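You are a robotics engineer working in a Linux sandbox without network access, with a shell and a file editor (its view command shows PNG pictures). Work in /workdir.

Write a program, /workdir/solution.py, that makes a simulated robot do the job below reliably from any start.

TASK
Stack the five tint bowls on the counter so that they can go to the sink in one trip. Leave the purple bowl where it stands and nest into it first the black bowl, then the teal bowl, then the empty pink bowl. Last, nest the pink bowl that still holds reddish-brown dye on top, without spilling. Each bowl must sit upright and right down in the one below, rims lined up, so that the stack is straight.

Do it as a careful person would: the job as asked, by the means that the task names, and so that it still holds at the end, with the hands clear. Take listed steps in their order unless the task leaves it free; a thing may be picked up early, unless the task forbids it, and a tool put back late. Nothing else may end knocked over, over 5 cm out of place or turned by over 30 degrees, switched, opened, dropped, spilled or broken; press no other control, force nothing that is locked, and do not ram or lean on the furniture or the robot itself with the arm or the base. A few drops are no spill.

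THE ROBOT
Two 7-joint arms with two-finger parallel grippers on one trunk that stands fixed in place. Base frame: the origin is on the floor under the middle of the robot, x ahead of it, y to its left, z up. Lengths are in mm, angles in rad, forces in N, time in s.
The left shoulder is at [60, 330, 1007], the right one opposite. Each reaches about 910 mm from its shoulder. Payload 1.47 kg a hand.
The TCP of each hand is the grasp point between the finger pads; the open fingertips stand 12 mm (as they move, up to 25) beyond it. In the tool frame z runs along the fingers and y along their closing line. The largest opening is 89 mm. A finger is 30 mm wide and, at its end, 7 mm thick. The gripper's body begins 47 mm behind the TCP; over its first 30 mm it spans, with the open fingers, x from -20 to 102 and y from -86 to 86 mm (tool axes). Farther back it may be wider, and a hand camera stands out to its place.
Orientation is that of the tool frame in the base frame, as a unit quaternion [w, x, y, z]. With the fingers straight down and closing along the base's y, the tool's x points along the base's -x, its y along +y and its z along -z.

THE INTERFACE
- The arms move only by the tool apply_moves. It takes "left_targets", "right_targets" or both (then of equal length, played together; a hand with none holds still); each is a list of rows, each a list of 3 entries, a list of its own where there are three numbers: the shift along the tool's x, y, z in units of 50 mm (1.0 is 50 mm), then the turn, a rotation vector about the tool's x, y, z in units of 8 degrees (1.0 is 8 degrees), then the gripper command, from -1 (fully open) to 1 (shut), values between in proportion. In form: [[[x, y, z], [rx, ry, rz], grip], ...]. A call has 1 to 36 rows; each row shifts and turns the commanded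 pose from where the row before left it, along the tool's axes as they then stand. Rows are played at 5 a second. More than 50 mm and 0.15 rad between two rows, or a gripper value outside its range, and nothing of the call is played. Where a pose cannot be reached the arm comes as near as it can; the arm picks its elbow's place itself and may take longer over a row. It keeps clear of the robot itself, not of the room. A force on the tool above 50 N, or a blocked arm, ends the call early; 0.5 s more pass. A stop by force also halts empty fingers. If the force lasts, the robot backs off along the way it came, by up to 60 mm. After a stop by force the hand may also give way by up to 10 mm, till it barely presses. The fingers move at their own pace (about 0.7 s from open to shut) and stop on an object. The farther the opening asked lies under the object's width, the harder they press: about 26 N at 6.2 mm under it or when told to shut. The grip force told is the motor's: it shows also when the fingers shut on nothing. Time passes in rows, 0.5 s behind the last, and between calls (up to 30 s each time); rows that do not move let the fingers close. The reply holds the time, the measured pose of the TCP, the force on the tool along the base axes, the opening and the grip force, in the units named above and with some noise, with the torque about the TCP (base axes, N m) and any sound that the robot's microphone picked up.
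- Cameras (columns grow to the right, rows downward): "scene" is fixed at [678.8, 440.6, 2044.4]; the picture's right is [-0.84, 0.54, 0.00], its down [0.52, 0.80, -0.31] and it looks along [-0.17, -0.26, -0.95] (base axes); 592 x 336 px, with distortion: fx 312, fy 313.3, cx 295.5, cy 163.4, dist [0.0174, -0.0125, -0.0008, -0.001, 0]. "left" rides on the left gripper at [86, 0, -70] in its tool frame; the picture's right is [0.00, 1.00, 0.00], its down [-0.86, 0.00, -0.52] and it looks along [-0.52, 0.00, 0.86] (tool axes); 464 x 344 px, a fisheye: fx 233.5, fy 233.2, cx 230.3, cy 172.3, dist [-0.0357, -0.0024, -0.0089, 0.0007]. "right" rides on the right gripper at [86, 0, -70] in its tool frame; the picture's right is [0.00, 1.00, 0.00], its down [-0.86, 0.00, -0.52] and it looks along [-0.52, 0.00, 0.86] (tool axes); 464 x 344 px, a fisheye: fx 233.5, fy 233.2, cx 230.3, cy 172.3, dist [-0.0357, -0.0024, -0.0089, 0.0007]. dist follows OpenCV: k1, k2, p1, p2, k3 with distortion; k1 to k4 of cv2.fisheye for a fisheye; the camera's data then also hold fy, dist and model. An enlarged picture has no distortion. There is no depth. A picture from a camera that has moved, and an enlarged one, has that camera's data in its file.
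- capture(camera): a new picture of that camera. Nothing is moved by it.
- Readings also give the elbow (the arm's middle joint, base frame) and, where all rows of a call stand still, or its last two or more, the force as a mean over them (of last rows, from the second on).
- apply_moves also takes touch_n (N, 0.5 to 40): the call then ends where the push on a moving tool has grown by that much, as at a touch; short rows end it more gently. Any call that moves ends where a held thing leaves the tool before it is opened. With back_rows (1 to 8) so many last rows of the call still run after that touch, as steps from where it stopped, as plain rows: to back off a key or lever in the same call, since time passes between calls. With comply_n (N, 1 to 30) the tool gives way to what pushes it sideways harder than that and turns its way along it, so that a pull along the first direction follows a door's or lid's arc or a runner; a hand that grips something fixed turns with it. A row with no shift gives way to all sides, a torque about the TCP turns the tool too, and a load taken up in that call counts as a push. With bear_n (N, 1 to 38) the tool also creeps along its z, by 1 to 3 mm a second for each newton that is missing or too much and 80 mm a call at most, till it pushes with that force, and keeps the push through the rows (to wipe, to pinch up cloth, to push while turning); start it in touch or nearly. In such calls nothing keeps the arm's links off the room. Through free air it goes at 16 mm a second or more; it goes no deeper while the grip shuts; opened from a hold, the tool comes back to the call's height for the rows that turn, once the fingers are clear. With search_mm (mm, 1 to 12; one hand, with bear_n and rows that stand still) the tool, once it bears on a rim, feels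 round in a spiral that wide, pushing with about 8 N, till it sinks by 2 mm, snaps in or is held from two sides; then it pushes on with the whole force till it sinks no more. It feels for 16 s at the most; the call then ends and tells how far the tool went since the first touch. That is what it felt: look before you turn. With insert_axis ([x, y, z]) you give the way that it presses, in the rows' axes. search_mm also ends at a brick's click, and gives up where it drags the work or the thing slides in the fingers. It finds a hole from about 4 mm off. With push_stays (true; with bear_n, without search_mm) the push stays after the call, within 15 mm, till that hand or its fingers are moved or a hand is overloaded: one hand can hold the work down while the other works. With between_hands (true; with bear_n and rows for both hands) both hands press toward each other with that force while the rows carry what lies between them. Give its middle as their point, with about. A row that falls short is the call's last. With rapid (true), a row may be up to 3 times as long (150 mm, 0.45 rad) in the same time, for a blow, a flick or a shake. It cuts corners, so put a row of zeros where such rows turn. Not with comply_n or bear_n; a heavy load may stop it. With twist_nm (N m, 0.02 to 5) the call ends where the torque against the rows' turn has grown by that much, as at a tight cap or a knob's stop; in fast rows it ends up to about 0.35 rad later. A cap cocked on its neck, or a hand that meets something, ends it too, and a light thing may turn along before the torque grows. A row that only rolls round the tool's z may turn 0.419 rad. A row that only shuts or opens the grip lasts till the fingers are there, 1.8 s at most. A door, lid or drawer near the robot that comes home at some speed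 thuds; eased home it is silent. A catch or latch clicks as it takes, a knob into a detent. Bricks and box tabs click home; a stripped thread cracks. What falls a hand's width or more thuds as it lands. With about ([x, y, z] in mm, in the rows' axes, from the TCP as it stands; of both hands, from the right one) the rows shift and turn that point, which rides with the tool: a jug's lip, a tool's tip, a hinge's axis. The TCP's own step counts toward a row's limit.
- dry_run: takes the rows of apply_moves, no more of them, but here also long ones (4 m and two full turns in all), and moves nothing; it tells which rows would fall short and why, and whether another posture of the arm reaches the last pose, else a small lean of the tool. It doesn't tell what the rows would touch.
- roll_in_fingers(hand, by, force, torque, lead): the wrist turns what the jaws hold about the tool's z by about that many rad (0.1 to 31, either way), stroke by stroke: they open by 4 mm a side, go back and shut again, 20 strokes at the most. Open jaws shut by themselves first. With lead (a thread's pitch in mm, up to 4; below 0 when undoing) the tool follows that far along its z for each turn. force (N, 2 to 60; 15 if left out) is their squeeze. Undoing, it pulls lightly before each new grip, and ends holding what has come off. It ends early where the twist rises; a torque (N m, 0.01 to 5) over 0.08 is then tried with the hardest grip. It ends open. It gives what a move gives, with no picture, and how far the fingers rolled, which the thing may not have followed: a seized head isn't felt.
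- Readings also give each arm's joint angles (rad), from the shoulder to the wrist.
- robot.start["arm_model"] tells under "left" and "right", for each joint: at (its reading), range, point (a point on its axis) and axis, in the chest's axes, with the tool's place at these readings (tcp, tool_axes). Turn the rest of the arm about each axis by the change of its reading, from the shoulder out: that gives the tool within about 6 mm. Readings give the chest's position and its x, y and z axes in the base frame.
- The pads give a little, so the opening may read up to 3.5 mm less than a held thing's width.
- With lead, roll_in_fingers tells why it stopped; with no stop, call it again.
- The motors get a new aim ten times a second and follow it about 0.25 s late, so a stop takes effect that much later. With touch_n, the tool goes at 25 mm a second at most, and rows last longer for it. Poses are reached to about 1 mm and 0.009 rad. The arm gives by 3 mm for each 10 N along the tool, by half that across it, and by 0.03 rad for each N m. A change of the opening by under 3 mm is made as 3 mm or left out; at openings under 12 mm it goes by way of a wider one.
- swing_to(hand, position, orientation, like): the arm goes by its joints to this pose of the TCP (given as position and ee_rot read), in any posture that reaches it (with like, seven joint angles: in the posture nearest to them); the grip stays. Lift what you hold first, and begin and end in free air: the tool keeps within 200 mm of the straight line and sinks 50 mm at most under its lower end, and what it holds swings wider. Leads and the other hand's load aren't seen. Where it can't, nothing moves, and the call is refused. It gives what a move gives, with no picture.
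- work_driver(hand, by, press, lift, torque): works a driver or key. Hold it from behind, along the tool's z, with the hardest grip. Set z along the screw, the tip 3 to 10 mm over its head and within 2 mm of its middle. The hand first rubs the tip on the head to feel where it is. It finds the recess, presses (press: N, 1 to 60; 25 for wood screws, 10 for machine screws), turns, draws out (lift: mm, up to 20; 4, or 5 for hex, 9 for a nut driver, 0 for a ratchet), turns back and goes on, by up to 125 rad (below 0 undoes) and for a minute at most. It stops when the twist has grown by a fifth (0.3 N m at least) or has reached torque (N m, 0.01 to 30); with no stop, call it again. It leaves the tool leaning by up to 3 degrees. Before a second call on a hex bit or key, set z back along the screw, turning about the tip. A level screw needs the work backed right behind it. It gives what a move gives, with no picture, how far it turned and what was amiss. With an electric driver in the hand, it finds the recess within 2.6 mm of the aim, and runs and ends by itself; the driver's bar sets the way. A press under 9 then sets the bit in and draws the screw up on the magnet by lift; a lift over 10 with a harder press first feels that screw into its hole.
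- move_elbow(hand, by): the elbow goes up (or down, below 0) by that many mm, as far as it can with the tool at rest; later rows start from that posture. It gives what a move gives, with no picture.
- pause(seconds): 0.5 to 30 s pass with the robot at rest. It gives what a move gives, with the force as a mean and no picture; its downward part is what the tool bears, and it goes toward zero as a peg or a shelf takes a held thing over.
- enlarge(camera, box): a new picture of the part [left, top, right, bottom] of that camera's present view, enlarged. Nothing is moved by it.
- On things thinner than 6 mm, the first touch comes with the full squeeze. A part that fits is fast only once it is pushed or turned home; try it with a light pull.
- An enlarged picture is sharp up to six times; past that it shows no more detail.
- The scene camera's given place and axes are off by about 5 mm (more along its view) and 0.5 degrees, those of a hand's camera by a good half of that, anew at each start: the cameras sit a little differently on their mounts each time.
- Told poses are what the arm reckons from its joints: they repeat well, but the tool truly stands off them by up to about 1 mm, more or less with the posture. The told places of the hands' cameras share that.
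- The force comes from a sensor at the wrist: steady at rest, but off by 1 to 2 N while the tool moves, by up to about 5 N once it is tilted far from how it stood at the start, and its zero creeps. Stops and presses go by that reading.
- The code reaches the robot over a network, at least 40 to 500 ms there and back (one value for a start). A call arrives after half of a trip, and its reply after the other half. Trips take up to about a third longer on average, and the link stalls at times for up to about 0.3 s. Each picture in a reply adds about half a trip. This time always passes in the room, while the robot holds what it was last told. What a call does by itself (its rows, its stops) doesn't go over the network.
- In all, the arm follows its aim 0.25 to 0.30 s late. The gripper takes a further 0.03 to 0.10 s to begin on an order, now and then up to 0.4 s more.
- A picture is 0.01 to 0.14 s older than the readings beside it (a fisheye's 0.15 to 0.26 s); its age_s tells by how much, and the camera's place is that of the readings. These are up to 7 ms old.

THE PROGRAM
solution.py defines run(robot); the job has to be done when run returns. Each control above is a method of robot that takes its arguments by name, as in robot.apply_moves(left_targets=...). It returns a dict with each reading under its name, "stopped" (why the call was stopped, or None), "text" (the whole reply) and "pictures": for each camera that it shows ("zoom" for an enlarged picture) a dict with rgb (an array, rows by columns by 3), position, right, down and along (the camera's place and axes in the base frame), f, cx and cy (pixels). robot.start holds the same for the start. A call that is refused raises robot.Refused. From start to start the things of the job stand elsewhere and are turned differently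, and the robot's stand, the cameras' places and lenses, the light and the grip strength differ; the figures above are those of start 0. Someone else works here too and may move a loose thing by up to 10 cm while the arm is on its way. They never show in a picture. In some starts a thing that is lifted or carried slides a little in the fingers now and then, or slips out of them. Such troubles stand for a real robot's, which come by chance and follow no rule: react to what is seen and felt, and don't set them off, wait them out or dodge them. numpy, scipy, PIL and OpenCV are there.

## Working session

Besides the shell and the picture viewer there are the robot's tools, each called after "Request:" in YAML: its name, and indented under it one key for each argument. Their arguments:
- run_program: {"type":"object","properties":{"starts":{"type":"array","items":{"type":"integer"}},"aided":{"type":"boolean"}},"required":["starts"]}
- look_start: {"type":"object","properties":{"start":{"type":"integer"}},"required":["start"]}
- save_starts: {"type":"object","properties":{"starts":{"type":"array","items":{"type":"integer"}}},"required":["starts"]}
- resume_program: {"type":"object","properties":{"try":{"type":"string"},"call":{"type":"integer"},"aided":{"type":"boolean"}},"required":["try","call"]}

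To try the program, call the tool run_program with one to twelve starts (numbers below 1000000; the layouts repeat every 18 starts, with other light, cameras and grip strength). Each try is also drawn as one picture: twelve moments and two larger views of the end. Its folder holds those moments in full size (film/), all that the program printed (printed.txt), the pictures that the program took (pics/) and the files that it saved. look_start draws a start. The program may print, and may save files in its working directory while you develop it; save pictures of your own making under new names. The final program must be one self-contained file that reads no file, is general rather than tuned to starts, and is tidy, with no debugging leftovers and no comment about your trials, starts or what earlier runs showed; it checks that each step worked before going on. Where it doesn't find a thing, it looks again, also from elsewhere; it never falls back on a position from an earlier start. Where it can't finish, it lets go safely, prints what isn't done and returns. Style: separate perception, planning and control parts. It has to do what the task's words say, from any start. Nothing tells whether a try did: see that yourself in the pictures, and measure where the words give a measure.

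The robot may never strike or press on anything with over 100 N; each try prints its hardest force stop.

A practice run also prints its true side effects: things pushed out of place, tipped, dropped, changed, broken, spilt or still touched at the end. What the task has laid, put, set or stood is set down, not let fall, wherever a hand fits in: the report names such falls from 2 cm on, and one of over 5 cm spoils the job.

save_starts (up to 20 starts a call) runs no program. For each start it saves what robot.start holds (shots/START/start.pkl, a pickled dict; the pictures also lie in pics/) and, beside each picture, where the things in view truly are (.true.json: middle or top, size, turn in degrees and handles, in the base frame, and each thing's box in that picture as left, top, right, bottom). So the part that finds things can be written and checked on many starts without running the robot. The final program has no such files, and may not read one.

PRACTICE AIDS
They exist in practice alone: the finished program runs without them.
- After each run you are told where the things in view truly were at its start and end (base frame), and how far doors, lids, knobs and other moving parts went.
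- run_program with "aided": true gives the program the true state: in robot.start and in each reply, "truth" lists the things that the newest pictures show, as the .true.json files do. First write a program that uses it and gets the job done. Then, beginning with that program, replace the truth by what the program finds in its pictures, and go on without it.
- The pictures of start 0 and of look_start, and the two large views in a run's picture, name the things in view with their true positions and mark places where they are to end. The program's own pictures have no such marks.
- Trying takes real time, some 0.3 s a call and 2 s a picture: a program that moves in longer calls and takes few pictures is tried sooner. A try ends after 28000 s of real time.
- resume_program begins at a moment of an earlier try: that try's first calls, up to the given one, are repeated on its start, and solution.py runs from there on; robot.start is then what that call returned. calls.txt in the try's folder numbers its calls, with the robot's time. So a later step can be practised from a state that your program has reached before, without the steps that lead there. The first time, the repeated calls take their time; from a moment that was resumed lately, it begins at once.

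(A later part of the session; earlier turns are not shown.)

```bash
cd /workdir && cat dev/p0_geometry.py dev/p1_vision.py
```

```text
"""Nest four tint bowls into the purple one.

Each bowl is carried by its handle.  A bowl whose handle is out of reach is first
taken by its wall and turned on the spot.  Lengths are in mm, angles in rad.
"""
from contextlib import suppress
from dataclasses import dataclass
from functools import cache
from itertools import chain, product, takewhile

import cv2
import numpy as np
from scipy.optimize import least_squares
from scipy.spatial.transform import Rotation

# ======================================================================
# Geometry
# ======================================================================

UP = np.array([0.0, 0.0, 1.0])
ORIGIN = np.zeros(3)
DEG = np.pi / 180

# A bowl's frame: origin in the middle of its foot, x along the handle, z up its axis.
RIM_RADIUS = 67.5
FOOT_RADIUS = 43.0
FOOT_EDGE = 2.5
HEIGHT = 60.2
WALL_SLOPE = 20 * DEG
HANDLE_END = 103.0
HANDLE_WIDTH = 24.0
HANDLE_TOP = 57.0
NEST_STEP = 13.5
# The wall has ten facets: a bowl sits deepest with its facets on those of the one below.
FACET = 36 * DEG

FINGERTIP = 25.0
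FULL_GAP = 88.8


def wrap(angle):
    return (angle + np.pi) % (2 * np.pi) - np.pi


def unit(angle):
    return np.array([np.cos(angle), np.sin(angle), 0.0])


def bearing(vector):
    return np.arctan2(vector[1], vector[0])


def rotation(vector):
    return Rotation.from_rotvec(vector).as_matrix()


def rotation_vector(matrix):
    return Rotation.from_matrix(matrix).as_rotvec()


def flat_distance(a, b):
    return float(np.hypot(a[0] - b[0], a[1] - b[1]))


class Pose:
    """A frame: its origin p, and its axes as the columns of R."""

    def __init__(self, p, R):
        self.p = np.array(p, float)
        self.R = np.array(R, float)

    @staticmethod
    def upright(p, heading):
        return Pose(p, rotation(heading * UP))

    def __matmul__(self, other):
        return Pose(self.apply(other.p), self.R @ other.R)

    def inverse(self):
        return Pose(-self.R.T @ self.p, self.R.T)

    def apply(self, points):
        return np.asarray(points, float) @ self.R.T + self.p

    def shifted(self, by):
        return Pose(self.p + by, self.R)

    def raised(self, by):
        return self.shifted(by * UP)

    def backed(self, by):
        return self.shifted(-by * self.R[:, 2])

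    def toward(self, other, share):
        turn = rotation_vector(self.R.T @ other.R)
        return Pose(self.p + share * (other.p - self.p), self.R @ rotation(share * turn))

    def distance(self, other):
        return float(np.linalg.norm(other.p - self.p))

    def angle(self, other):
        return float(np.linalg.norm(rotation_vector(self.R.T @ other.R)))

    def nudged(self, change, pivot):
        """Shifted by change[:3] and turned by change[3:] about the pivot, all in its own axes."""
        R = rotation(change[3:])
        return self @ Pose(change[:3] + pivot - R @ pivot, R)

    @property
    def heading(self):
        return bearing(self.R[:, 0])

    @property
    def tilt(self):
        return float(np.arccos(np.clip(self.R[2, 2], -1, 1)))


def tool_axes(heading, lean):
    """Fingers down, camera side toward the heading, fingertips leaning that way too."""
    return rotation(heading * UP) @ np.diag([1.0, -1.0, -1.0]) @ rotation([0, lean, 0])


def ring(radius, height, count=48):
    angles = np.arange(count) * 2 * np.pi / count
    return np.column_stack([radius * np.cos(angles), radius * np.sin(angles), np.full(count, height)])


def block(xs, ys, zs):
    """Points on a box, close enough to follow a fisheye's bent lines."""
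    return np.array([(x, y, z) for x in np.linspace(*xs, 3) for y in np.linspace(*ys, 3)
                     for z in np.linspace(*zs, 3)])


def hand_points(gap):
    """Points on the outside of the hand, in the tool frame."""
    half = gap / 2
    points = [(x, s * y, z) for x in (-15, 0, 15) for s in (-1, 1)
              for y, z in ((half, FINGERTIP), (half + 8, FINGERTIP), (half + 14, 0), (half + 32, -25))]
    points += [(x, y, -47) for x in (-20, 20) for y in np.linspace(-half - 42, half + 42, 5)]
    points += [(x, y, -47) for x in (60, 102) for y in (-35, 0, 35)]
    return np.vstack([points] + [ring(55.0, z, 8) for z in (-77.0, -120.0, -170.0)])


BODY = np.vstack([ring(RIM_RADIUS, HEIGHT), ring(FOOT_RADIUS, 0.0)])
HANDLE = block((RIM_RADIUS, HANDLE_END), (-HANDLE_WIDTH / 2, HANDLE_WIDTH / 2), (HANDLE_TOP - 8, HANDLE_TOP))


# ======================================================================
# Perception
# ======================================================================

# The bowls from the bottom of the stack up, with their colours.
COLOURS = {"purple": "purple", "black": "black", "teal": "teal", "pink": "pink", "dye": "pink"}
# Hue in degrees, and the saturation from which a pixel counts as that colour.
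TINTS = {"purple": (268, 0.20), "teal": (178, 0.24), "pink": (338, 0.25)}
# Against a light counter a dark colour ends so many pixels inside the true outline.
EDGE_INSET = {"purple": 0.9, "black": 0.5, "teal": 0.3, "pink": 0.05}
DYE_LEVEL = 20.0
DYE_HUE_SHIFT = 14.0

STEEP = 40 * DEG
USUAL_COUNTER = 900.0
WORK_MIDDLE = np.array([680.0, 0.0])
WORK_SPAN = np.array([250.0, 650.0])

# How far each kind of pose may be off its guess: three shifts, three turns.
MOUNT_SPREAD = {"scene": (5, 5, 8) + (0.5 * DEG,) * 3, "hand": (2.5, 2.5, 3) + (0.3 * DEG,) * 3}
ROUGH = (20, 20, 10, 0, 0, 0)
STANDING = (20, 20, 1.5, 0, 0, 0)
LEANING = (20, 20, 20, 15 * DEG, 15 * DEG, 0)
PIVOTING = (0.1, 0.3, 0.1, 0.3 * DEG, 10 * DEG, 0)
SLIDING = (5, 1, 5, 1 * DEG, 10 * DEG, 0)


def own_hand_blocks(gap):
    """The parts of a hand that its own camera sees, in the tool frame."""
    half = gap / 2
    tip = FINGERTIP - 13 * (gap / FULL_GAP) ** 3
    blocks = [block((-20, 40), (-50, 50), (-70, -47))]
    for s in (-1, 1):
        blocks.append(block((-16, 16), (s * (half - 1), s * (half + 11)), (-25, tip)))
        blocks.append(block((-18, 18), (s * (half - 3), s * (half + 24)), (-50, -16)))
        blocks.append(block((-20, 20), (s * half, s * (half + 42)), (-60, -34)))
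    return blocks


class View:
    """A picture with its camera, and the part of it that the robot leaves clear."""

    def __init__(self, name, picture, mount, blocks):
        self.name = name
        self.picture = picture
        self.told = Pose(picture["position"], np.column_stack([picture[k] for k in ("right", "down", "along")]))
        self.camera = self.told @ mount
        rgb = cv2.GaussianBlur(np.asarray(picture["rgb"], np.float32) / 255, (0, 0), 0.6)
        self.hsv = cv2.cvtColor(rgb, cv2.COLOR_RGB2HSV)
        self.maps = {}
        self.clear = np.zeros(rgb.shape[:2], np.float32)
        self.clear[2:-2, 2:-2] = 1
        if picture.get("model") == "fisheye":
            rows, columns = np.indices(self.clear.shape)
            self.clear[np.hypot(columns - picture["cx"], rows - picture["cy"]) > 0.97 * picture["f"]] = 0
        self.clear = self.without(blocks)

    def project(self, points, camera=None):
        x, y, z = np.moveaxis((camera or self.camera).inverse().apply(points), -1, 0)
        k = self.picture["dist"]
        if self.picture.get("model") == "fisheye":
            r = np.hypot(x, y) + 1e-9
            angle = np.minimum(np.arctan2(r, z), 1.3)
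            scale = angle * np.polyval([k[3], k[2], k[1], k[0], 1], angle ** 2) / r
            u, v = x * scale, y * scale
        else:
            z = np.maximum(z, 0.4 * np.hypot(x, y) + 1e-6)
            u, v = x / z, y / z
            r2 = np.minimum(u * u + v * v, 2.0)
            scale = np.polyval([k[4], k[1], k[0], 1], r2)
            u, v = (u * scale + 2 * k[2] * u * v + k[3] * (r2 + 2 * u * u),
                    v * scale + 2 * k[3] * u * v + k[2] * (r2 + 2 * v * v))
        return np.stack([u * self.picture["f"] + self.picture["cx"], v * self.picture["fy"] + self.picture["cy"]], -1)

    def without(self, blocks):
        """The clear part of the picture, less what these convex blocks of points cover."""
        mask = self.clear.copy()
        for points in blocks:
            if (self.camera.inverse().apply(points)[:, 2] > 0).all():
                hull = cv2.convexHull(np.round(self.project(points)).astype(np.int32))
                cv2.fillConvexPoly(mask, hull, 0)
                cv2.polylines(mask, [hull], True, 0, 3)
        return mask

    def likeness(self, colour):
        """For each pixel, from 0 to 1, how well it fits that colour."""
        if colour not in self.maps:
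            hue, saturation, value = np.moveaxis(self.hsv, -1, 0)
            if colour == "black":
                grey = (saturation < 0.3) & (value > 0.3) & (self.clear > 0)
                light = np.median(value[grey]) if grey.any() else 0.6
                fit = np.clip((0.72 - value / light) / 0.36, 0, 1)
                fit *= np.clip((0.12 - saturation * value) / 0.05, 0, 1)
            else:
                aim, least = TINTS[colour]
                off = abs((hue - aim + 180) % 360 - 180)
                fit = np.clip(0.5 + (saturation - least) / 0.24, 0, 1)
                fit *= np.clip((36 - off) / 16, 0, 1) * np.clip((value - 0.06) / 0.08, 0, 1)
            self.maps[colour] = fit.astype(np.float32)
        return self.maps[colour]

    def distance(self, bowl):
        return float(np.linalg.norm(bowl.apply(0.7 * HEIGHT * UP) - self.camera.p))

    def pixel_size(self, bowl):
        return self.distance(bowl) / self.picture["f"]

    def sight(self, bowl):
        """The direction in which the camera sees a bowl."""
        return (bowl.apply(0.7 * HEIGHT * UP) - self.camera.p) / self.distance(bowl)


def sample(image, pixels):
    """The image's values at these pixels; zero outside it."""
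    flat = np.asarray(pixels, np.float32).reshape(-1, 2)
    padded = np.pad(flat, ((0, -len(flat) % 1024), (0, 0))).reshape(-1, 1024, 2)
    values = cv2.remap(image, padded, None, cv2.INTER_LINEAR)
    return values.ravel()[:len(flat)].reshape(np.shape(pixels)[:-1])


@dataclass
class Shape:
    """What shows of a bowl: all of it, only its "rim", or only its "base" under other bowls."""
    colour: str
    shows: str = "all"
    height: float = 0.0

    def outline(self, eye):
        """The outline as seen from the eye: rows of point, tangent and a point on the coloured side."""
        lift = self.height * UP
        rim, foot = ring(RIM_RADIUS, HEIGHT, 72) + lift, ring(FOOT_RADIUS, FOOT_EDGE, 72) + lift
        around = np.cross(UP, ring(1.0, 0.0, 72))
        slope = 0.0 if self.shows == "rim" else WALL_SLOPE
        near = ((eye - rim) * ring(np.cos(slope), -np.sin(slope), 72)).sum(axis=1) > 0
        rows = []
        if self.shows != "base":
            rows += [(rim[k], around[k], HEIGHT * UP + lift) for k in np.nonzero(~near)[0]]
        if self.shows != "rim":
            rows += [(foot[k], around[k], FOOT_EDGE * UP + lift) for k in np.nonzero(near)[0][::2]]
            for k in np.nonzero(near != np.roll(near, 1))[0]:
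                rise = rim[k] - foot[k]
                for point in foot[k] + np.linspace(0.2, 0.85, 8)[:, None] * rise:
                    rows.append((point, rise / HEIGHT, point * UP))
        return np.array(rows).reshape(-1, 3, 3)


@dataclass
class Edges:
    """Where points of a bowl's outline were found in a view."""
    view: View
    points: np.ndarray
    pixels: np.ndarray
    normals: np.ndarray
    size: float
    sought: int

    def misses(self, bowl, camera=None):
        """How far the outline of a bowl in this pose lies from them, in units of their accuracy."""
        shift = self.view.project(bowl.apply(self.points), camera) - self.pixels
        return (shift * self.normals).sum(axis=1) * self.size / max(0.8, 0.45 * self.size)


def trace(view, shape, bowl, clear, reach):
    """Look across the shape's outline, up to reach mm either way, for the edge of its colour."""
    rows = shape.outline(bowl.inverse().apply(view.camera.p))
    if not len(rows):
        return None
    size = view.pixel_size(bowl)
    pixels = view.project(bowl.apply(rows[:, 0]))
    along = view.project(bowl.apply(rows[:, 0] + rows[:, 1])) - pixels
    normals = along[:, ::-1] * [1, -1] / (np.linalg.norm(along, axis=1, keepdims=True) + 1e-9)
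    normals *= np.sign(((pixels - view.project(bowl.apply(rows[:, 2]))) * normals).sum(axis=1, keepdims=True))
    step = max(0.5, 0.6 / size)
    width, count = 5, max(4, int(reach / size / step))
    offsets = (np.arange(-count - width, count + width) + 0.5) * step
    across = pixels[:, None] + offsets[:, None] * normals[:, None]
    sums = np.pad(np.cumsum(sample(view.likeness(shape.colour), across), axis=1), ((0, 0), (1, 0)))
    drop = (2 * sums[:, width:-width] - sums[:, :-2 * width] - sums[:, 2 * width:]) / width
    best = np.argmax(drop - 0.15 * np.linspace(-1, 1, 2 * count + 1) ** 2, axis=1).clip(1, 2 * count - 1)
    before, peak, after = (drop[np.arange(len(rows)), best + k] for k in (-1, 0, 1))
    fine = np.clip((after - before) / (2 * np.maximum(2 * peak - before - after, 1e-3)), -1, 1)
    found = pixels + ((best - count + fine) * step + EDGE_INSET[shape.colour])[:, None] * normals
    sought = np.all([sample(clear, pixels + side * width * step * normals) > 0.99 for side in (-1, 0, 1)], axis=0)
    good = sought & (peak > 0.3) & (sample(clear, found) > 0.99)
    return Edges(view, rows[good, 0], found[good], normals[good], size, int(sought.sum()))


def soften(misses, scale):
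    """Misses whose squares grow only slowly beyond the scale, so that stray edges count little."""
    return np.sign(misses) * scale * np.sqrt(np.log1p((misses / scale) ** 2))


@dataclass
class Fit:
    """A pose, with the count of outline points that bear it out and their share of those in view."""
    pose: Pose
    edges: list
    count: int
    share: float

    @property
    def good(self):
        return self.share > 0.5 and self.count >= 20

    @property
    def convincing(self):
        """Good enough for a place where no bowl was expected."""
        return self.share > 0.6 and self.count >= 26


def fit_bowl(view, shapes, guess, spread, hidden=(), reaches=(14, 6, 3), pivot=HEIGHT * UP):
    """Lay the shapes' outlines on their edges; hidden lists blocks of points that stand in the way."""
    free = np.diag(np.array(spread, float))[:, np.array(spread) > 0]
    clear = view.without(hidden)
    change, bowl = np.zeros(free.shape[1]), guess
    for reach in reaches:
        edges = [found for shape in shapes if (found := trace(view, shape, bowl, clear, reach))]
        if sum(len(e.points) for e in edges) < 8:
            return Fit(guess, [], 0, 0.0)

        def misses(x):
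            pose = guess.nudged(free @ x, pivot)
            return np.concatenate([soften(e.misses(pose), reach / 3) for e in edges] + [x])

        change = least_squares(misses, change, method="lm", max_nfev=200).x
        bowl = guess.nudged(free @ change, pivot)
    count = sum(int((abs(e.misses(bowl)) < 2.0).sum()) for e in edges)
    return Fit(bowl, edges, count, count / sum(e.sought for e in edges))


def fit_handle(sights, colour, bowl, within=np.pi):
    """The bowl turned so that its handle lies where the sights show it, or None if they show none.

    A sight is a view with the blocks that stand in its way.
    """
    turns = np.arange(-within, within, 2 * DEG)
    radii = np.linspace(RIM_RADIUS + 5, HANDLE_END - 6, 6)
    strips = [np.array([(r, y, HANDLE_TOP - 3) for r in radii for y in ys])
              for ys in ((-7, 0, 7), (-24, -19), (19, 24))]
    coloured, seen = np.zeros((2, 3, len(turns)))
    for view, hidden in sights:
        clear = view.without([bowl.apply(BODY), *hidden]) / np.sqrt(max(1.0, view.pixel_size(bowl)))
        for k, strip in enumerate(strips):
            pixels = view.project(bowl.apply(np.einsum("tij,pj->tpi", rotation(turns[:, None] * UP), strip)))
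            weight = sample(clear, pixels)
            coloured[k] += (sample(view.likeness(colour), pixels) * weight).mean(axis=1)
            seen[k] += weight.mean(axis=1)
    score = np.array([1, -0.5, -0.5]) @ (coloured / np.maximum(seen, 0.4 * min(seen.max(), 0.7) + 1e-6))
    if score.max() < 0.45:
        return None
    near = abs(wrap(turns - turns[score.argmax()])) < 12 * DEG
    weight = np.maximum(score - 0.6 * score.max(), 0) * near
    return bowl @ Pose.upright(ORIGIN, bearing([weight @ np.cos(turns), weight @ np.sin(turns)]))


def search(view, colour, height, around, span):
    """Places where an upright bowl of this colour may stand with its foot at that height, the best first."""
    cell = 4.0
    xs, ys = (around[k] + np.arange(-span[k] - 90, span[k] + 91, cell) for k in (0, 1))
    plane = np.stack([*np.meshgrid(xs, ys, indexing="ij"), np.full((len(xs), len(ys)), height + HEIGHT)], -1)
    pixels = view.project(plane)
    clear = sample(view.clear, pixels)
    colours = sample(view.likeness(colour), pixels) * clear
    radius = cell * np.hypot(*np.meshgrid(*[np.arange(-22, 23)] * 2))

    def mean(inner, outer):
        kernel = ((radius > inner) & (radius < outer)).astype(np.float32)
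        seen = np.maximum(cv2.filter2D(clear, -1, kernel, borderType=cv2.BORDER_CONSTANT), 0.5 * kernel.sum())
        return cv2.filter2D(colours, -1, kernel, borderType=cv2.BORDER_CONSTANT) / seen

    score = mean(RIM_RADIUS - 20, RIM_RADIUS - 2) - mean(RIM_RADIUS + 2, RIM_RADIUS + 18)
    peaks = np.argwhere((score == cv2.dilate(score, np.ones((15, 15), np.uint8))) & (score > 0.25))
    places = [(xs[i], ys[j]) for i, j in sorted(peaks, key=lambda at: -score[tuple(at)])]
    return [place for place in places if (abs(np.subtract(place, around[:2])) <= span).all()][:5]


def floor_hue_shift(view, bowl):
    """By how many degrees of hue a bowl's floor is browner than its wall; None if the view doesn't show both."""
    eye = bowl.inverse().apply(view.camera.p)
    hues = []
    for points in (np.vstack([ring(r, DYE_LEVEL, 16) for r in (10, 22, 34)]), ring(RIM_RADIUS - 9, HEIGHT - 12)):
        at_rim = points + (eye - points) * (HEIGHT - points[0, 2]) / (eye[2] - points[0, 2])
        pixels = view.project(bowl.apply(points))
        shown = (np.hypot(at_rim[:, 0], at_rim[:, 1]) < RIM_RADIUS - 6) & (sample(view.clear, pixels) > 0.99)
        if shown.sum() < 10:
            return None
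        columns, rows = np.round(pixels[shown]).astype(int).T
        hues.append(np.median((view.hsv[rows, columns, 0] + 180) % 360))
    return float(hues[0] - hues[1])


def adjust(sightings, bowls):
    """The camera mounts and the bowls' places, all on one counter, that agree best with the sightings.

    A sighting is a bowl's name with its edges in one view.
    """
    cameras = sorted({edges.view.name for _, edges in sightings})
    spreads = np.array([MOUNT_SPREAD.get(camera, MOUNT_SPREAD["hand"]) for camera in cameras])

    def unpack(x):
        changes = x[:spreads.size].reshape(-1, 6) * spreads
        mounts = {camera: Pose(change[:3], rotation(change[3:])) for camera, change in zip(cameras, changes)}
        shifts = 50 * x[spreads.size:-1].reshape(-1, 2)
        return mounts, {name: bowl.shifted([*shift, 50 * x[-1]]) for (name, bowl), shift in zip(bowls.items(), shifts)}

    def misses(x, scale):
        mounts, poses = unpack(x)
        return np.concatenate([0.5 * soften(e.misses(poses[name], e.view.told @ mounts[e.view.name]), scale)
                               for name, e in sightings] + [x])

    x = np.zeros(spreads.size + 2 * len(bowls) + 1)
    for scale in (6.0, 1.2):
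        x = least_squares(misses, x, args=(scale,), max_nfev=12).x
    return unpack(x)


class Scene:
    """What is known of the bowls, kept up to date from pictures."""

    def __init__(self, robot, arms):
        self.robot = robot
        self.arms = arms
        self.mounts = dict.fromkeys(("scene", *arms), Pose.upright(ORIGIN, 0))
        self.counter = USUAL_COUNTER
        self.bowls = {}
        self.stack = ["purple"]
        self.unsure = set()

    @property
    def top(self):
        return self.bowls[self.stack[-1]]

    def stacked(self):
        return [self.bowls[name] for name in self.stack]

    def loose(self, but):
        return [bowl for name, bowl in self.bowls.items() if name != but and name not in self.stack]

    def view(self, camera, picture=None):
        blocks = []
        for arm in self.arms.values():
            if arm.side == camera:
                blocks += [arm.pose.apply(points) for points in own_hand_blocks(arm.gap)]
            else:
                hand = arm.pose.apply(hand_points(arm.gap))
                blocks += [hand[:-16], hand[-24:]]
        picture = picture or self.robot.capture(camera=camera)["pictures"][camera]
        return View(camera, picture, self.mounts[camera], blocks)

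    def group(self, name):
        """The bowls that move as one with this one, from the lowest up."""
        return self.stack if name in self.stack else [name]

    def shapes(self, name):
        if len(self.group(name)) == 1:
            return [Shape(COLOURS[name])]
        return [Shape("purple", "base"), Shape(COLOURS[self.stack[-1]], "rim", self.top.p[2] - self.counter)]

    def in_the_way(self, name, view):
        """Blocks of points for the other bowls that stand before this one or share its colour."""
        group = self.group(name)
        near = view.distance(self.bowls[name])
        return [bowl.apply(part) for other, bowl in self.bowls.items() for part in (BODY, HANDLE)
                if other not in group and (view.distance(bowl) < near or COLOURS[other] == COLOURS[group[-1]])]

    def vacant(self, place, name):
        return all(flat_distance(place, bowl.p) > RIM_RADIUS for other, bowl in self.bowls.items()
                   if other not in self.group(name) and COLOURS[other] == COLOURS[self.group(name)[-1]])

    def seek(self, name, view, around, span, spread, hidden=()):
        """The best fit for a bowl, or for the stack, standing on the counter somewhere around a place."""
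        shapes = self.shapes(name)
        R = self.bowls[name].R if name in self.bowls else np.eye(3)
        fits = [fit_bowl(view, shapes, Pose([*place, self.counter], R), spread, hidden)
                for place in search(view, shapes[-1].colour, self.counter + shapes[-1].height, around, span)
                if self.vacant(place, name)]
        return max((fit for fit in fits if fit.convincing), key=lambda fit: fit.count, default=None)

    def discover(self, view):
        """Enter the bowls not yet known that the view shows; True once all are known."""
        for name in COLOURS:
            if name not in self.bowls and (fit := self.seek(name, view, WORK_MIDDLE, WORK_SPAN, ROUGH)):
                self.bowls[name] = Pose.upright([*fit.pose.p[:2], self.counter], 0)
        return len(self.bowls) == len(COLOURS)

    def calibrate(self, views):
        """From views all round, find the camera mounts, the counter's height and the bowls' exact places."""
        sightings = []
        for view in views:
            for name, bowl in self.bowls.items():
                fit = self.seek(name, view, bowl.p, (120, 120), ROUGH, self.in_the_way(name, view))
                if fit and (view.name == "scene" or view.distance(bowl) < 520):
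                    if view.name != "scene" and flat_distance(fit.pose.p, bowl.p) > 35:
                        sightings = [(other, edges) for other, edges in sightings if other != name]
                        self.bowls[name] = Pose.upright([*fit.pose.p[:2], self.counter], 0)
                    sightings.append((name, fit.edges[0]))
        if any(sum(edges.view.name == side for _, edges in sightings) < 4 for side in self.arms):
            return False
        mounts, self.bowls = adjust(sightings, self.bowls)
        self.mounts.update(mounts)
        self.counter = self.top.p[2]
        for view in views:
            view.camera = view.told @ self.mounts[view.name]
        for name, bowl in self.bowls.items():
            seen_in = [edges.view for other, edges in sightings if other == name]
            turned = fit_handle([(view, self.in_the_way(name, view)) for view in seen_in], COLOURS[name], bowl)
            self.bowls[name] = turned or bowl
            if turned is None:
                self.unsure.add(name)
        return True

    def tell_dye(self, views):
        """Name the two pink bowls by what they hold; False if the views don't tell them apart."""
        holds = {}
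        for name in ("pink", "dye"):
            shifts = [shift for view in views if (shift := floor_hue_shift(view, self.bowls[name])) is not None]
            holds[name] = np.median(shifts) > DYE_HUE_SHIFT if shifts else None
        if None in holds.values() or holds["pink"] == holds["dye"]:
            return False
        if holds["pink"]:
            self.bowls["pink"], self.bowls["dye"] = self.bowls["dye"], self.bowls["pink"]
            self.unsure = {{"pink": "dye", "dye": "pink"}.get(name, name) for name in self.unsure}
        return True

    def follow(self, name, view, span=130):
        """Bring a bowl on the counter, or the stack, up to date; False if the view doesn't show it."""
        group = self.group(name)
        old = self.bowls[group[0]]
        hidden = self.in_the_way(name, view)
        handles = [self.bowls[member].apply(HANDLE) for member in group]
        fit = fit_bowl(view, self.shapes(name), old, STANDING, hidden + handles)
        if not fit.good:
            fit = self.seek(group[0], view, old.p, (span, span), STANDING, hidden)
            if fit is None:
                return False
        size, sight = view.pixel_size(old), view.sight(fit.pose)
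        shift = (fit.pose.p - old.p) * [1, 1, 0]
        # A view from the side tells little of how far away a bowl is.
        steep = -sight[2] > np.sin(STEEP)
        if np.linalg.norm(np.cross(shift, sight)) > 6 + size:
            self.unsure.add(group[0])
        if group[0] in self.unsure or (steep and size < 1.0 and fit.count >= 40):
            self.move(group, Pose(shift, np.eye(3)))
        if group[0] in self.unsure and steep:
            top = self.bowls[group[-1]]
            if turned := fit_handle([(view, self.in_the_way(name, view))], COLOURS[group[-1]], top):
                self.move(group, turned @ top.inverse())
                self.unsure.discard(group[0])
        return True

    def lose(self, name):
        """Forget what was known of a bowl, or of the stack, but for its rough place."""
        lowest = self.group(name)[0]
        bowl = self.bowls[lowest]
        self.bowls[lowest] = Pose.upright([*bowl.p[:2], self.counter], bowl.heading)
        self.unsure.add(lowest)

    def enter_stack(self, name, heading):
        """Note a bowl as seated; the stack stands where that bowl was seen."""
        place = self.bowls[name].p
        self.move(self.stack, Pose((place - self.top.p) * [1, 1, 0], np.eye(3)))
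        self.bowls[name] = Pose.upright(self.top.p + NEST_STEP * UP, heading)
        self.stack.append(name)

    def move(self, group, motion):
        for name in group:
            self.bowls[name] = motion @ self.bowls[name]

    def update(self, view, but=None):
        """Follow all that stands on the counter near enough to be seen well."""
        for name, bowl in self.bowls.items():
            on_counter = abs(bowl.p[2] - self.counter) < 1
            if name != but and on_counter and (view.name == "scene" or view.distance(bowl) < 600):
                self.follow(name, view)

    def aim_at_handle(self, name, view):
        """Refine the direction of a bowl's handle from close by; False if it isn't where it was thought to be."""
        turned = fit_handle([(view, self.in_the_way(name, view))], COLOURS[name], self.bowls[name], 30 * DEG)
        if turned:
            self.bowls[name] = turned
            self.unsure.discard(name)
        return turned is not None

    def find_in_stack(self, name, view):
        """Look for a bowl that lies in the stack's top one, straight or not; False if none does."""
        shapes = [Shape(COLOURS[name], "rim")]
        heading = self.bowls[name].heading
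        guesses = [Pose.upright(self.top.p + steps * NEST_STEP * UP, heading) for steps in (1, 2, 3)]
        fits = [fit_bowl(view, shapes, guess, LEANING, reaches=(25, 12, 6, 3)) for guess in guesses]
        fit = max(fits, key=lambda fit: fit.count)
        if not fit.good or fit.pose.p[2] < self.top.p[2] + NEST_STEP / 2:
            return False
        self.bowls[name] = fit.pose
        self.aim_at_handle(name, view)
        self.unsure.discard(name)
        return True

    def measure_grasped(self, name, view, tool):
        """The bowl between the shut fingers, as it still stands; None if it isn't there."""
        bowl = self.bowls[name]
        guess = bowl @ Pose.upright(ORIGIN, bearing(-bowl.R.T @ tool.R[:, 0]))
        fit = fit_bowl(view, [Shape(COLOURS[name], "rim")], guess, (8, 8, 3, 0, 0, 0))
        return fit.pose if fit.good else None

    def measure_carried(self, name, view, tool, grip):
        """The carried bowl, which may have slid in the fingers since the grip was measured; None if unseen."""
        guess = tool @ grip.inverse()
        shapes = [Shape(COLOURS[name], "rim")]
        loose = fit_bowl(view, shapes, guess, SLIDING, reaches=(25, 12, 6, 3), pivot=grip.p)
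        if not loose.good:
            return None
        pivoted = fit_bowl(view, shapes, guess, PIVOTING, reaches=(25, 12, 6, 3), pivot=grip.p)
        shifted = np.linalg.norm(loose.pose.apply(grip.p) - tool.p) > 5
        return loose.pose if shifted or not pivoted.good else pivoted.pose
```

```bash
cd /workdir && cat dev/p2_planning.py dev/p3_arm.py
```

```text
# ======================================================================
# Planning
# ======================================================================

SHOULDERS = {"left": np.array([60.0, 330.0, 1007.0]), "right": np.array([60.0, -330.0, 1007.0])}
WRIST_BEHIND_TCP = 247.0
WRIST_OFFSET = 76.0
WRIST_REACH = 640.0
WRIST_TURN = 158 * DEG
READY_JOINTS = [0.0, 0.2, 0.0, 1.4, 0.0, 1.5, 0.0]

OPEN_FOR_HANDLE = 52.0
OPEN_TO_RELEASE = 38.0
OPEN_FOR_WALL = 32.0
APPROACH = 45.0
CARRY_HEIGHT = 22.0
TURN_HEIGHT = 5.0
CLEARANCE = 9.0
# A carried bowl may sag in the fingers by this much between two looks.
SAG = 8 * DEG
# One that has swung right down hangs at this angle.
HANG = 70 * DEG
LEG = 48.0


def handle_grip(lean):
    """The tool in a bowl's frame, with the pads on the two sides of the handle."""
    R = tool_axes(np.pi, lean)
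    tips = np.array([RIM_RADIUS + 3.5 + 15 * np.cos(lean), 0.0, HANDLE_TOP - 14])
    return Pose(tips - FINGERTIP * R[:, 2], R)


def wall_grip(at, camera_side):
    """The tool in a bowl's frame, pinching the wall at that angle from the handle."""
    z = -(np.sin(WALL_SLOPE) * unit(at) + np.cos(WALL_SLOPE) * UP)
    x = camera_side * unit(at + np.pi / 2)
    rim = (RIM_RADIUS - 3.5) * unit(at) + HEIGHT * UP
    return Pose(rim + (26 - FINGERTIP) * z, np.column_stack([x, np.cross(z, x), z]))


def bowl_points():
    """Points on the outside of a bowl, in its frame."""
    rings = [ring(FOOT_RADIUS + s * (RIM_RADIUS - FOOT_RADIUS), s * HEIGHT, 20) for s in (0, 0.33, 0.67, 1)]
    return np.vstack([*rings, HANDLE, ORIGIN])


def overlap(points, bowls, margin):
    """How far the points would have to rise to keep that margin from all these bowls."""
    rise = -np.inf
    for bowl in bowls:
        x, y, z = bowl.inverse().apply(points).T
        for near, top in (
                (np.hypot(x, y) < RIM_RADIUS + margin, HEIGHT),
                ((x > 0) & (x < HANDLE_END + margin) & (abs(y) < HANDLE_WIDTH / 2 + margin), HANDLE_TOP)):
            if near.any():
                rise = max(rise, top + margin - z[near].min())
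    return rise


def wrist_turn(side, tool):
    return wrap(tool.heading - bearing(tool.p - SHOULDERS[side]))


def spare_reach(side, tool):
    """How much farther the arm could stretch in this pose; below zero it can't take it."""
    if abs(wrist_turn(side, tool)) > WRIST_TURN:
        return -100.0
    z = tool.R[:, 2]
    arm = tool.p - WRIST_BEHIND_TCP * z - SHOULDERS[side]
    across = arm - (arm @ z) * z
    return WRIST_REACH - np.linalg.norm(arm - WRIST_OFFSET * across / np.linalg.norm(across))


def facing(side, place):
    """The direction from a place to that arm's shoulder."""
    return bearing(SHOULDERS[side] - place)


def grip_is_free(side, tool, gap, obstacles):
    poses = (tool, tool.backed(APPROACH), tool.backed(APPROACH).raised(30))
    return (all(spare_reach(side, pose) > 0 for pose in poses)
            and all(overlap(pose.apply(hand_points(gap)), obstacles, 4.0) <= 0 for pose in poses))


def over(bowl, top):
    """Whether the bowl is in or above the other."""
    return flat_distance(bowl.p, top.p) < FOOT_RADIUS


@dataclass
class Seat:
    pose: Pose
    cost: float


def plan_seat(side, grip, stack, others):
    """The next bowl's place in the stack, its handle where the fingers have room; None if there is none.

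    Each bowl leans a little toward its handle, so the two arms lay the handles well apart.
    """
    top = stack[-1]
    best = facing(side, top.p) - np.sign(SHOULDERS[side][1]) * 30 * DEG
    seats = []
    for heading in top.heading + FACET * np.arange(1, 10):
        offset = abs(wrap(heading - facing(side, top.p)))
        pose = Pose.upright(top.p + NEST_STEP * UP, heading)
        tool = pose @ grip
        spare = min(spare_reach(side, tool), spare_reach(side, tool.raised(HEIGHT + 20)))
        if offset < 80 * DEG and spare > 0 and grip_is_free(side, tool, OPEN_TO_RELEASE, others):
            crowded = sum(abs(wrap(heading - low.heading)) < FACET / 2 for low in stack[-2:-1])
            seats.append(Seat(pose, abs(wrap(heading - best)) / DEG + 25 * crowded + max(0, 70 - spare)))
    return min(seats, key=lambda seat: seat.cost, default=None)


def carry_path(start, goal, grip, obstacles, counter):
    """Poses of a bowl from start to above goal: low over the counter, and up where it must."""
    sagged = Pose.upright(ORIGIN, 0).nudged(np.array([0, 0, 0, 0, -SAG, 0]), grip.p)
    points = np.vstack([bowl_points(), sagged.apply(bowl_points()), grip.apply(hand_points(HANDLE_WIDTH))])
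    turn = wrap(goal.heading - np.pi) - wrap(start.heading - np.pi)
    count = int(max(flat_distance(start.p, goal.p) / 8, abs(turn) / (4 * DEG))) + 2
    path = []
    for share in np.linspace(0, 1, count):
        place = start.p + share * (goal.p - start.p)
        pose = Pose.upright([*place[:2], counter + CARRY_HEIGHT], start.heading + share * turn)
        path.append(pose.raised(max(0, overlap(pose.apply(points), obstacles, CLEARANCE))))
    heights = np.array([pose.p[2] for pose in path])
    ramp = 12.0 * abs(np.arange(count)[:, None] - np.arange(count))
    return [pose.raised(z - pose.p[2]) for pose, z in zip(path, (heights - ramp).max(axis=1))]


def is_low(bowl, counter):
    return bowl.p[2] < counter + CARRY_HEIGHT + 10


def first_leg(path, counter):
    """The part of a carry that needs no further look: all that stays low, or else a short stretch."""
    low = list(takewhile(lambda pose: is_low(pose, counter), path))
    legs = int(flat_distance(path[0].p, path[-1].p) / LEG) + 1
    return max(low, path[:(len(path) - 1) // legs + 1], key=len)


def righting_path(tool, grip, place, obstacles):
    """Tool poses that take a hanging bowl to a place, set the edge of its foot down and draw it upright."""
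    edge = np.array([-FOOT_RADIUS, 0.0, 0.0])
    arc = [Pose(place.nudged(np.array([0, 0, 0, 0, -tilt, 0]), edge).apply(grip.p), place.R @ grip.R)
           for tilt in np.linspace(HANG, 0, 15)]
    high = max(bowl.p[2] for bowl in obstacles) + HEIGHT + CLEARANCE + np.linalg.norm(grip.p - edge)
    return [pose.raised(high - pose.p[2]) for pose in (tool, arc[0])] + arc


@dataclass
class Pick:
    grip: Pose
    gap: float
    cost: float


def plan_pick(side, bowl, stack, others):
    """A grip on the handle with which that arm can both take and nest the bowl, or None."""
    if abs(wrap(bowl.heading - np.pi)) > 115 * DEG:
        return None
    gap, obstacles = (OPEN_TO_RELEASE, others) if over(bowl, stack[-1]) else (OPEN_FOR_HANDLE, stack + others)
    picks = []
    for lean, cost in ((45, 0), (40, 8), (52, 14), (34, 40), (25, 80)):
        grip = handle_grip(lean * DEG)
        if grip_is_free(side, bowl @ grip, gap, obstacles) and (seat := plan_seat(side, grip, stack, others)):
            tight = max(0, 30 - spare_reach(side, (bowl @ grip).raised(60)))
            picks.append(Pick(grip, gap, cost + tight + 0.3 * seat.cost))
            if picks[-1].cost < 15:
                break
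    return min(picks, key=lambda pick: pick.cost, default=None)


@dataclass
class Turn:
    grip: Pose
    gap: float
    angle: float
    cost: float


def plan_turn(side, bowl, stack, others):
    """A pinch of the wall and a turn on the spot that bring the handle toward the robot, or None."""
    step = 10 * DEG
    obstacles = stack + others
    front = round(wrap(facing(side, bowl.p) - bowl.heading) / step)

    def turned(count):
        return Pose.upright(bowl.p, bowl.heading + count * step)

    @cache
    def handle_clear(count):
        return overlap(turned(count).apply(HANDLE), obstacles, 1.0) <= 0

    @cache
    def hand_clear(at, camera):
        return abs(at - front) <= 9 and grip_is_free(side, bowl @ wall_grip(at * step, camera), OPEN_FOR_WALL, obstacles)

    @cache
    def end_cost(count):
        pick = plan_pick(side, turned(count), stack, others)
        return 200 if pick is None else pick.cost

    def steps_left(count):
        """How far the handle has still to turn to the front, by a way that is clear."""
        ways = [range(count, end, 1 if end > count else -1) for end in (front - 36, front, front + 36)]
        return min((len(way) for way in ways if all(map(handle_clear, way))), default=abs(front - count) + 18)

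    turns = []
    for first, camera, way in product(range(front - 9, front + 10), (-1, 1), (-1, 1)):
        if abs(wrap(first * step)) < 34 * DEG or not hand_clear(first, camera):
            continue
        count = way
        while hand_clear(first + count, camera) and handle_clear(count):
            swing = max(abs(first - front), abs(first + count - front))
            cost = end_cost(count) + 6 * steps_left(count) + 3 * swing + abs(count)
            turns.append(Turn(wall_grip(first * step, camera), OPEN_FOR_WALL, count * step, cost))
            count += way
    return min(turns, key=lambda turn: turn.cost, default=None)


def view_pose(side, target, lean, roll, distance):
    """A tool pose within reach from which the hand's camera has the target in the clear part of its picture."""
    camera = np.array([86.0, 0.0, -70.0])
    sight = np.array([-np.sin(22 * DEG), 0.0, np.cos(22 * DEG)])
    for more in np.arange(0, 41, 5) * DEG:
        R = tool_axes(facing(side, target) + np.pi, lean + more) @ rotation(roll * UP)
        pose = Pose(target - R @ (camera + distance * sight), R)
        if spare_reach(side, pose) > 20:
            break
    return pose


def survey_poses(side, target):
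    """Views of a place that differ enough to show how the camera sits on the hand."""
    outward = np.sign(SHOULDERS[side][1])
    return [view_pose(side, target, lean * DEG, outward * roll * DEG, distance)
            for lean, roll, distance in ((25, -60, 250), (42, 0, 190), (25, 60, 250))]


def lookouts(side, counter):
    """Poses from which that hand's camera overlooks its half of the counter."""
    outward = np.sign(SHOULDERS[side][1])
    return [view_pose(side, np.array([WORK_MIDDLE[0], outward * y, counter + HEIGHT]), 40 * DEG, 0, 340)
            for y in (150, 430)]


def park_pose(side, stack_foot):
    """Out of the other arm's way, with the camera on the stack."""
    outward = np.sign(SHOULDERS[side][1])
    place = np.array([500.0, stack_foot[1] + outward * 360, stack_foot[2] + 190])
    return Pose(place, tool_axes(bearing(stack_foot - place) + outward * 15 * DEG, 70 * DEG))


def ready_pose(side, safe_height):
    """High before the shoulder, where the arm can take its plainest posture."""
    return Pose([580.0, SHOULDERS[side][1], safe_height + 60], tool_axes(0, 0))


def travel_path(side, start, joints, goal, safe_height):
    """Poses for the empty hand, no lower than the safe height, turning the way that the last joint allows."""
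    shoulder = SHOULDERS[side]
    wound = bearing(start.p - shoulder) + joints[6] * np.sign(shoulder[1])
    first = wound + wrap(start.heading - wound)
    last = bearing(goal.p - shoulder) + wrist_turn(side, goal)
    leans = [Pose(pose.p, rotation(-pose.heading * UP) @ pose.R) for pose in (start, goal)]
    path = []
    for share in np.linspace(0, 1, 25):
        lean = leans[0].toward(leans[1], share)
        pose = Pose(lean.p, rotation((first + share * (last - first)) * UP) @ lean.R)
        path.append(pose.raised(max(0, safe_height - pose.p[2])))
    return path + [goal]

# ======================================================================
# Control
# ======================================================================

ROW_TIME = 0.2
MAX_ROWS = 36


class Trouble(Exception):
    """A step didn't work; the scene has to be looked at afresh."""


class Arm:
    """One arm: plays paths of tool poses and keeps its latest readings."""

    def __init__(self, robot, side):
        self.robot = robot
        self.side = side
        self.command = -1.0
        self.read(robot.start)

    def read(self, reply):
        w, x, y, z = reply[self.side + "_ee_rot"]
        self.pose = Pose(reply[self.side + "_position"], Rotation.from_quat([x, y, z, w]).as_matrix())
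        self.gap = reply[self.side + "_finger_gap"]
        self.joints = np.array(reply[self.side + "_joint angles"])
        self.stopped = reply.get("stopped")

    def call(self, control, **arguments):
        try:
            self.read(control(**arguments))
        except self.robot.Refused as refusal:
            raise Trouble(f"the {self.side} arm refused a move: {refusal}") from refusal

    def expect(self, pose):
        if self.stopped:
            raise Trouble(f"the {self.side} arm was stopped: {self.stopped}")
        if self.pose.distance(pose) > 12 or self.pose.angle(pose) > 5 * DEG:
            raise Trouble(f"the {self.side} arm fell short of its aim")

    def play(self, poses, **options):
        rows, last = [], self.pose
        for pose in poses:
            step = last.inverse() @ pose
            rows.append([(step.p / 50).tolist(), (rotation_vector(step.R) / (8 * DEG)).tolist(), self.command])
            last = pose
        self.call(self.robot.apply_moves, **{self.side + "_targets": rows}, **options)

    def follow(self, path, speed=160.0, rate=0.5):
        """Go along the path with a gentle start and stop."""
        path = [self.pose] + list(path)
        times = np.cumsum([0] + [max(a.distance(b) / speed, a.angle(b) / rate, 1e-6)
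                                 for a, b in zip(path, path[1:])])
        rows = int(1.5 * times[-1] / ROW_TIME) + 2
        calls = -(-rows // (MAX_ROWS - 1))
        shares = np.linspace(0, 1, max(2, -(-rows // calls)) + 1)[1:]
        for call in range(calls):
            at = (call + shares ** 2 * (3 - 2 * shares)) * times[-1] / calls
            poses = []
            for index in np.interp(at, times, np.arange(len(path))):
                low = min(int(index), len(path) - 2)
                poses.append(path[low].toward(path[low + 1], index - low))
            self.play(poses + poses[-1:])
            self.expect(poses[-1])

    def move(self, goal, speed=160.0):
        self.follow([goal], speed)

    def settle(self, goal):
        """Take out what is left of the error after a move."""
        if self.pose.distance(goal) > 0.8 or self.pose.angle(goal) > 0.25 * DEG:
            self.move(goal, 40.0)

    @property
    def twisted(self):
        """Whether the wrist has flipped over, or a joint that rolls has wound far round."""
        return self.joints[5] < 0 or abs(self.joints[0:5:2]).max() > 2.0

    def unwind(self, safe_height):
        """Lift the empty hand, and swing the arm into its plainest posture."""
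        ready = ready_pose(self.side, safe_height)
        if self.pose.p[2] < ready.p[2] - 20:
            with suppress(Trouble):
                self.move(self.pose.raised(ready.p[2] - self.pose.p[2]), 220.0)
        if self.pose.p[2] < safe_height - 30:
            self.move(Pose([ready.p[0], self.pose.p[1], safe_height], self.pose.R))
        x, y, z, w = Rotation.from_matrix(ready.R).as_quat()
        self.call(self.robot.swing_to, hand=self.side, position=ready.p.tolist(), orientation=[w, x, y, z],
                  like=READY_JOINTS)
        self.expect(ready)

    def travel(self, goal, safe_height):
        """Take the empty hand to a pose, by way of the plainest posture if the present one doesn't serve."""
        if not self.twisted:
            with suppress(Trouble):
                return self.follow(travel_path(self.side, self.pose, self.joints, goal, safe_height), 220.0)
        self.unwind(safe_height)
        self.follow(travel_path(self.side, self.pose, self.joints, goal, safe_height), 220.0)

    def order_gap(self, gap):
        """The fingers take this opening during the next move."""
        self.command = float(np.clip(1 - 2 * gap / FULL_GAP, -1, 1))

    def set_gap(self, gap):
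        self.order_gap(gap)
        self.play([self.pose] * 3)

    def creep(self, goal, force, step=4.0):
        """Go slowly to the goal; True if a touch of that force ended the move."""
        count = int(np.clip(max(self.pose.distance(goal) / step, self.pose.angle(goal) / DEG), 2, MAX_ROWS))
        self.play([self.pose.toward(goal, share) for share in np.linspace(0, 1, count + 1)[1:]], touch_n=force)
        return self.stopped is not None
```

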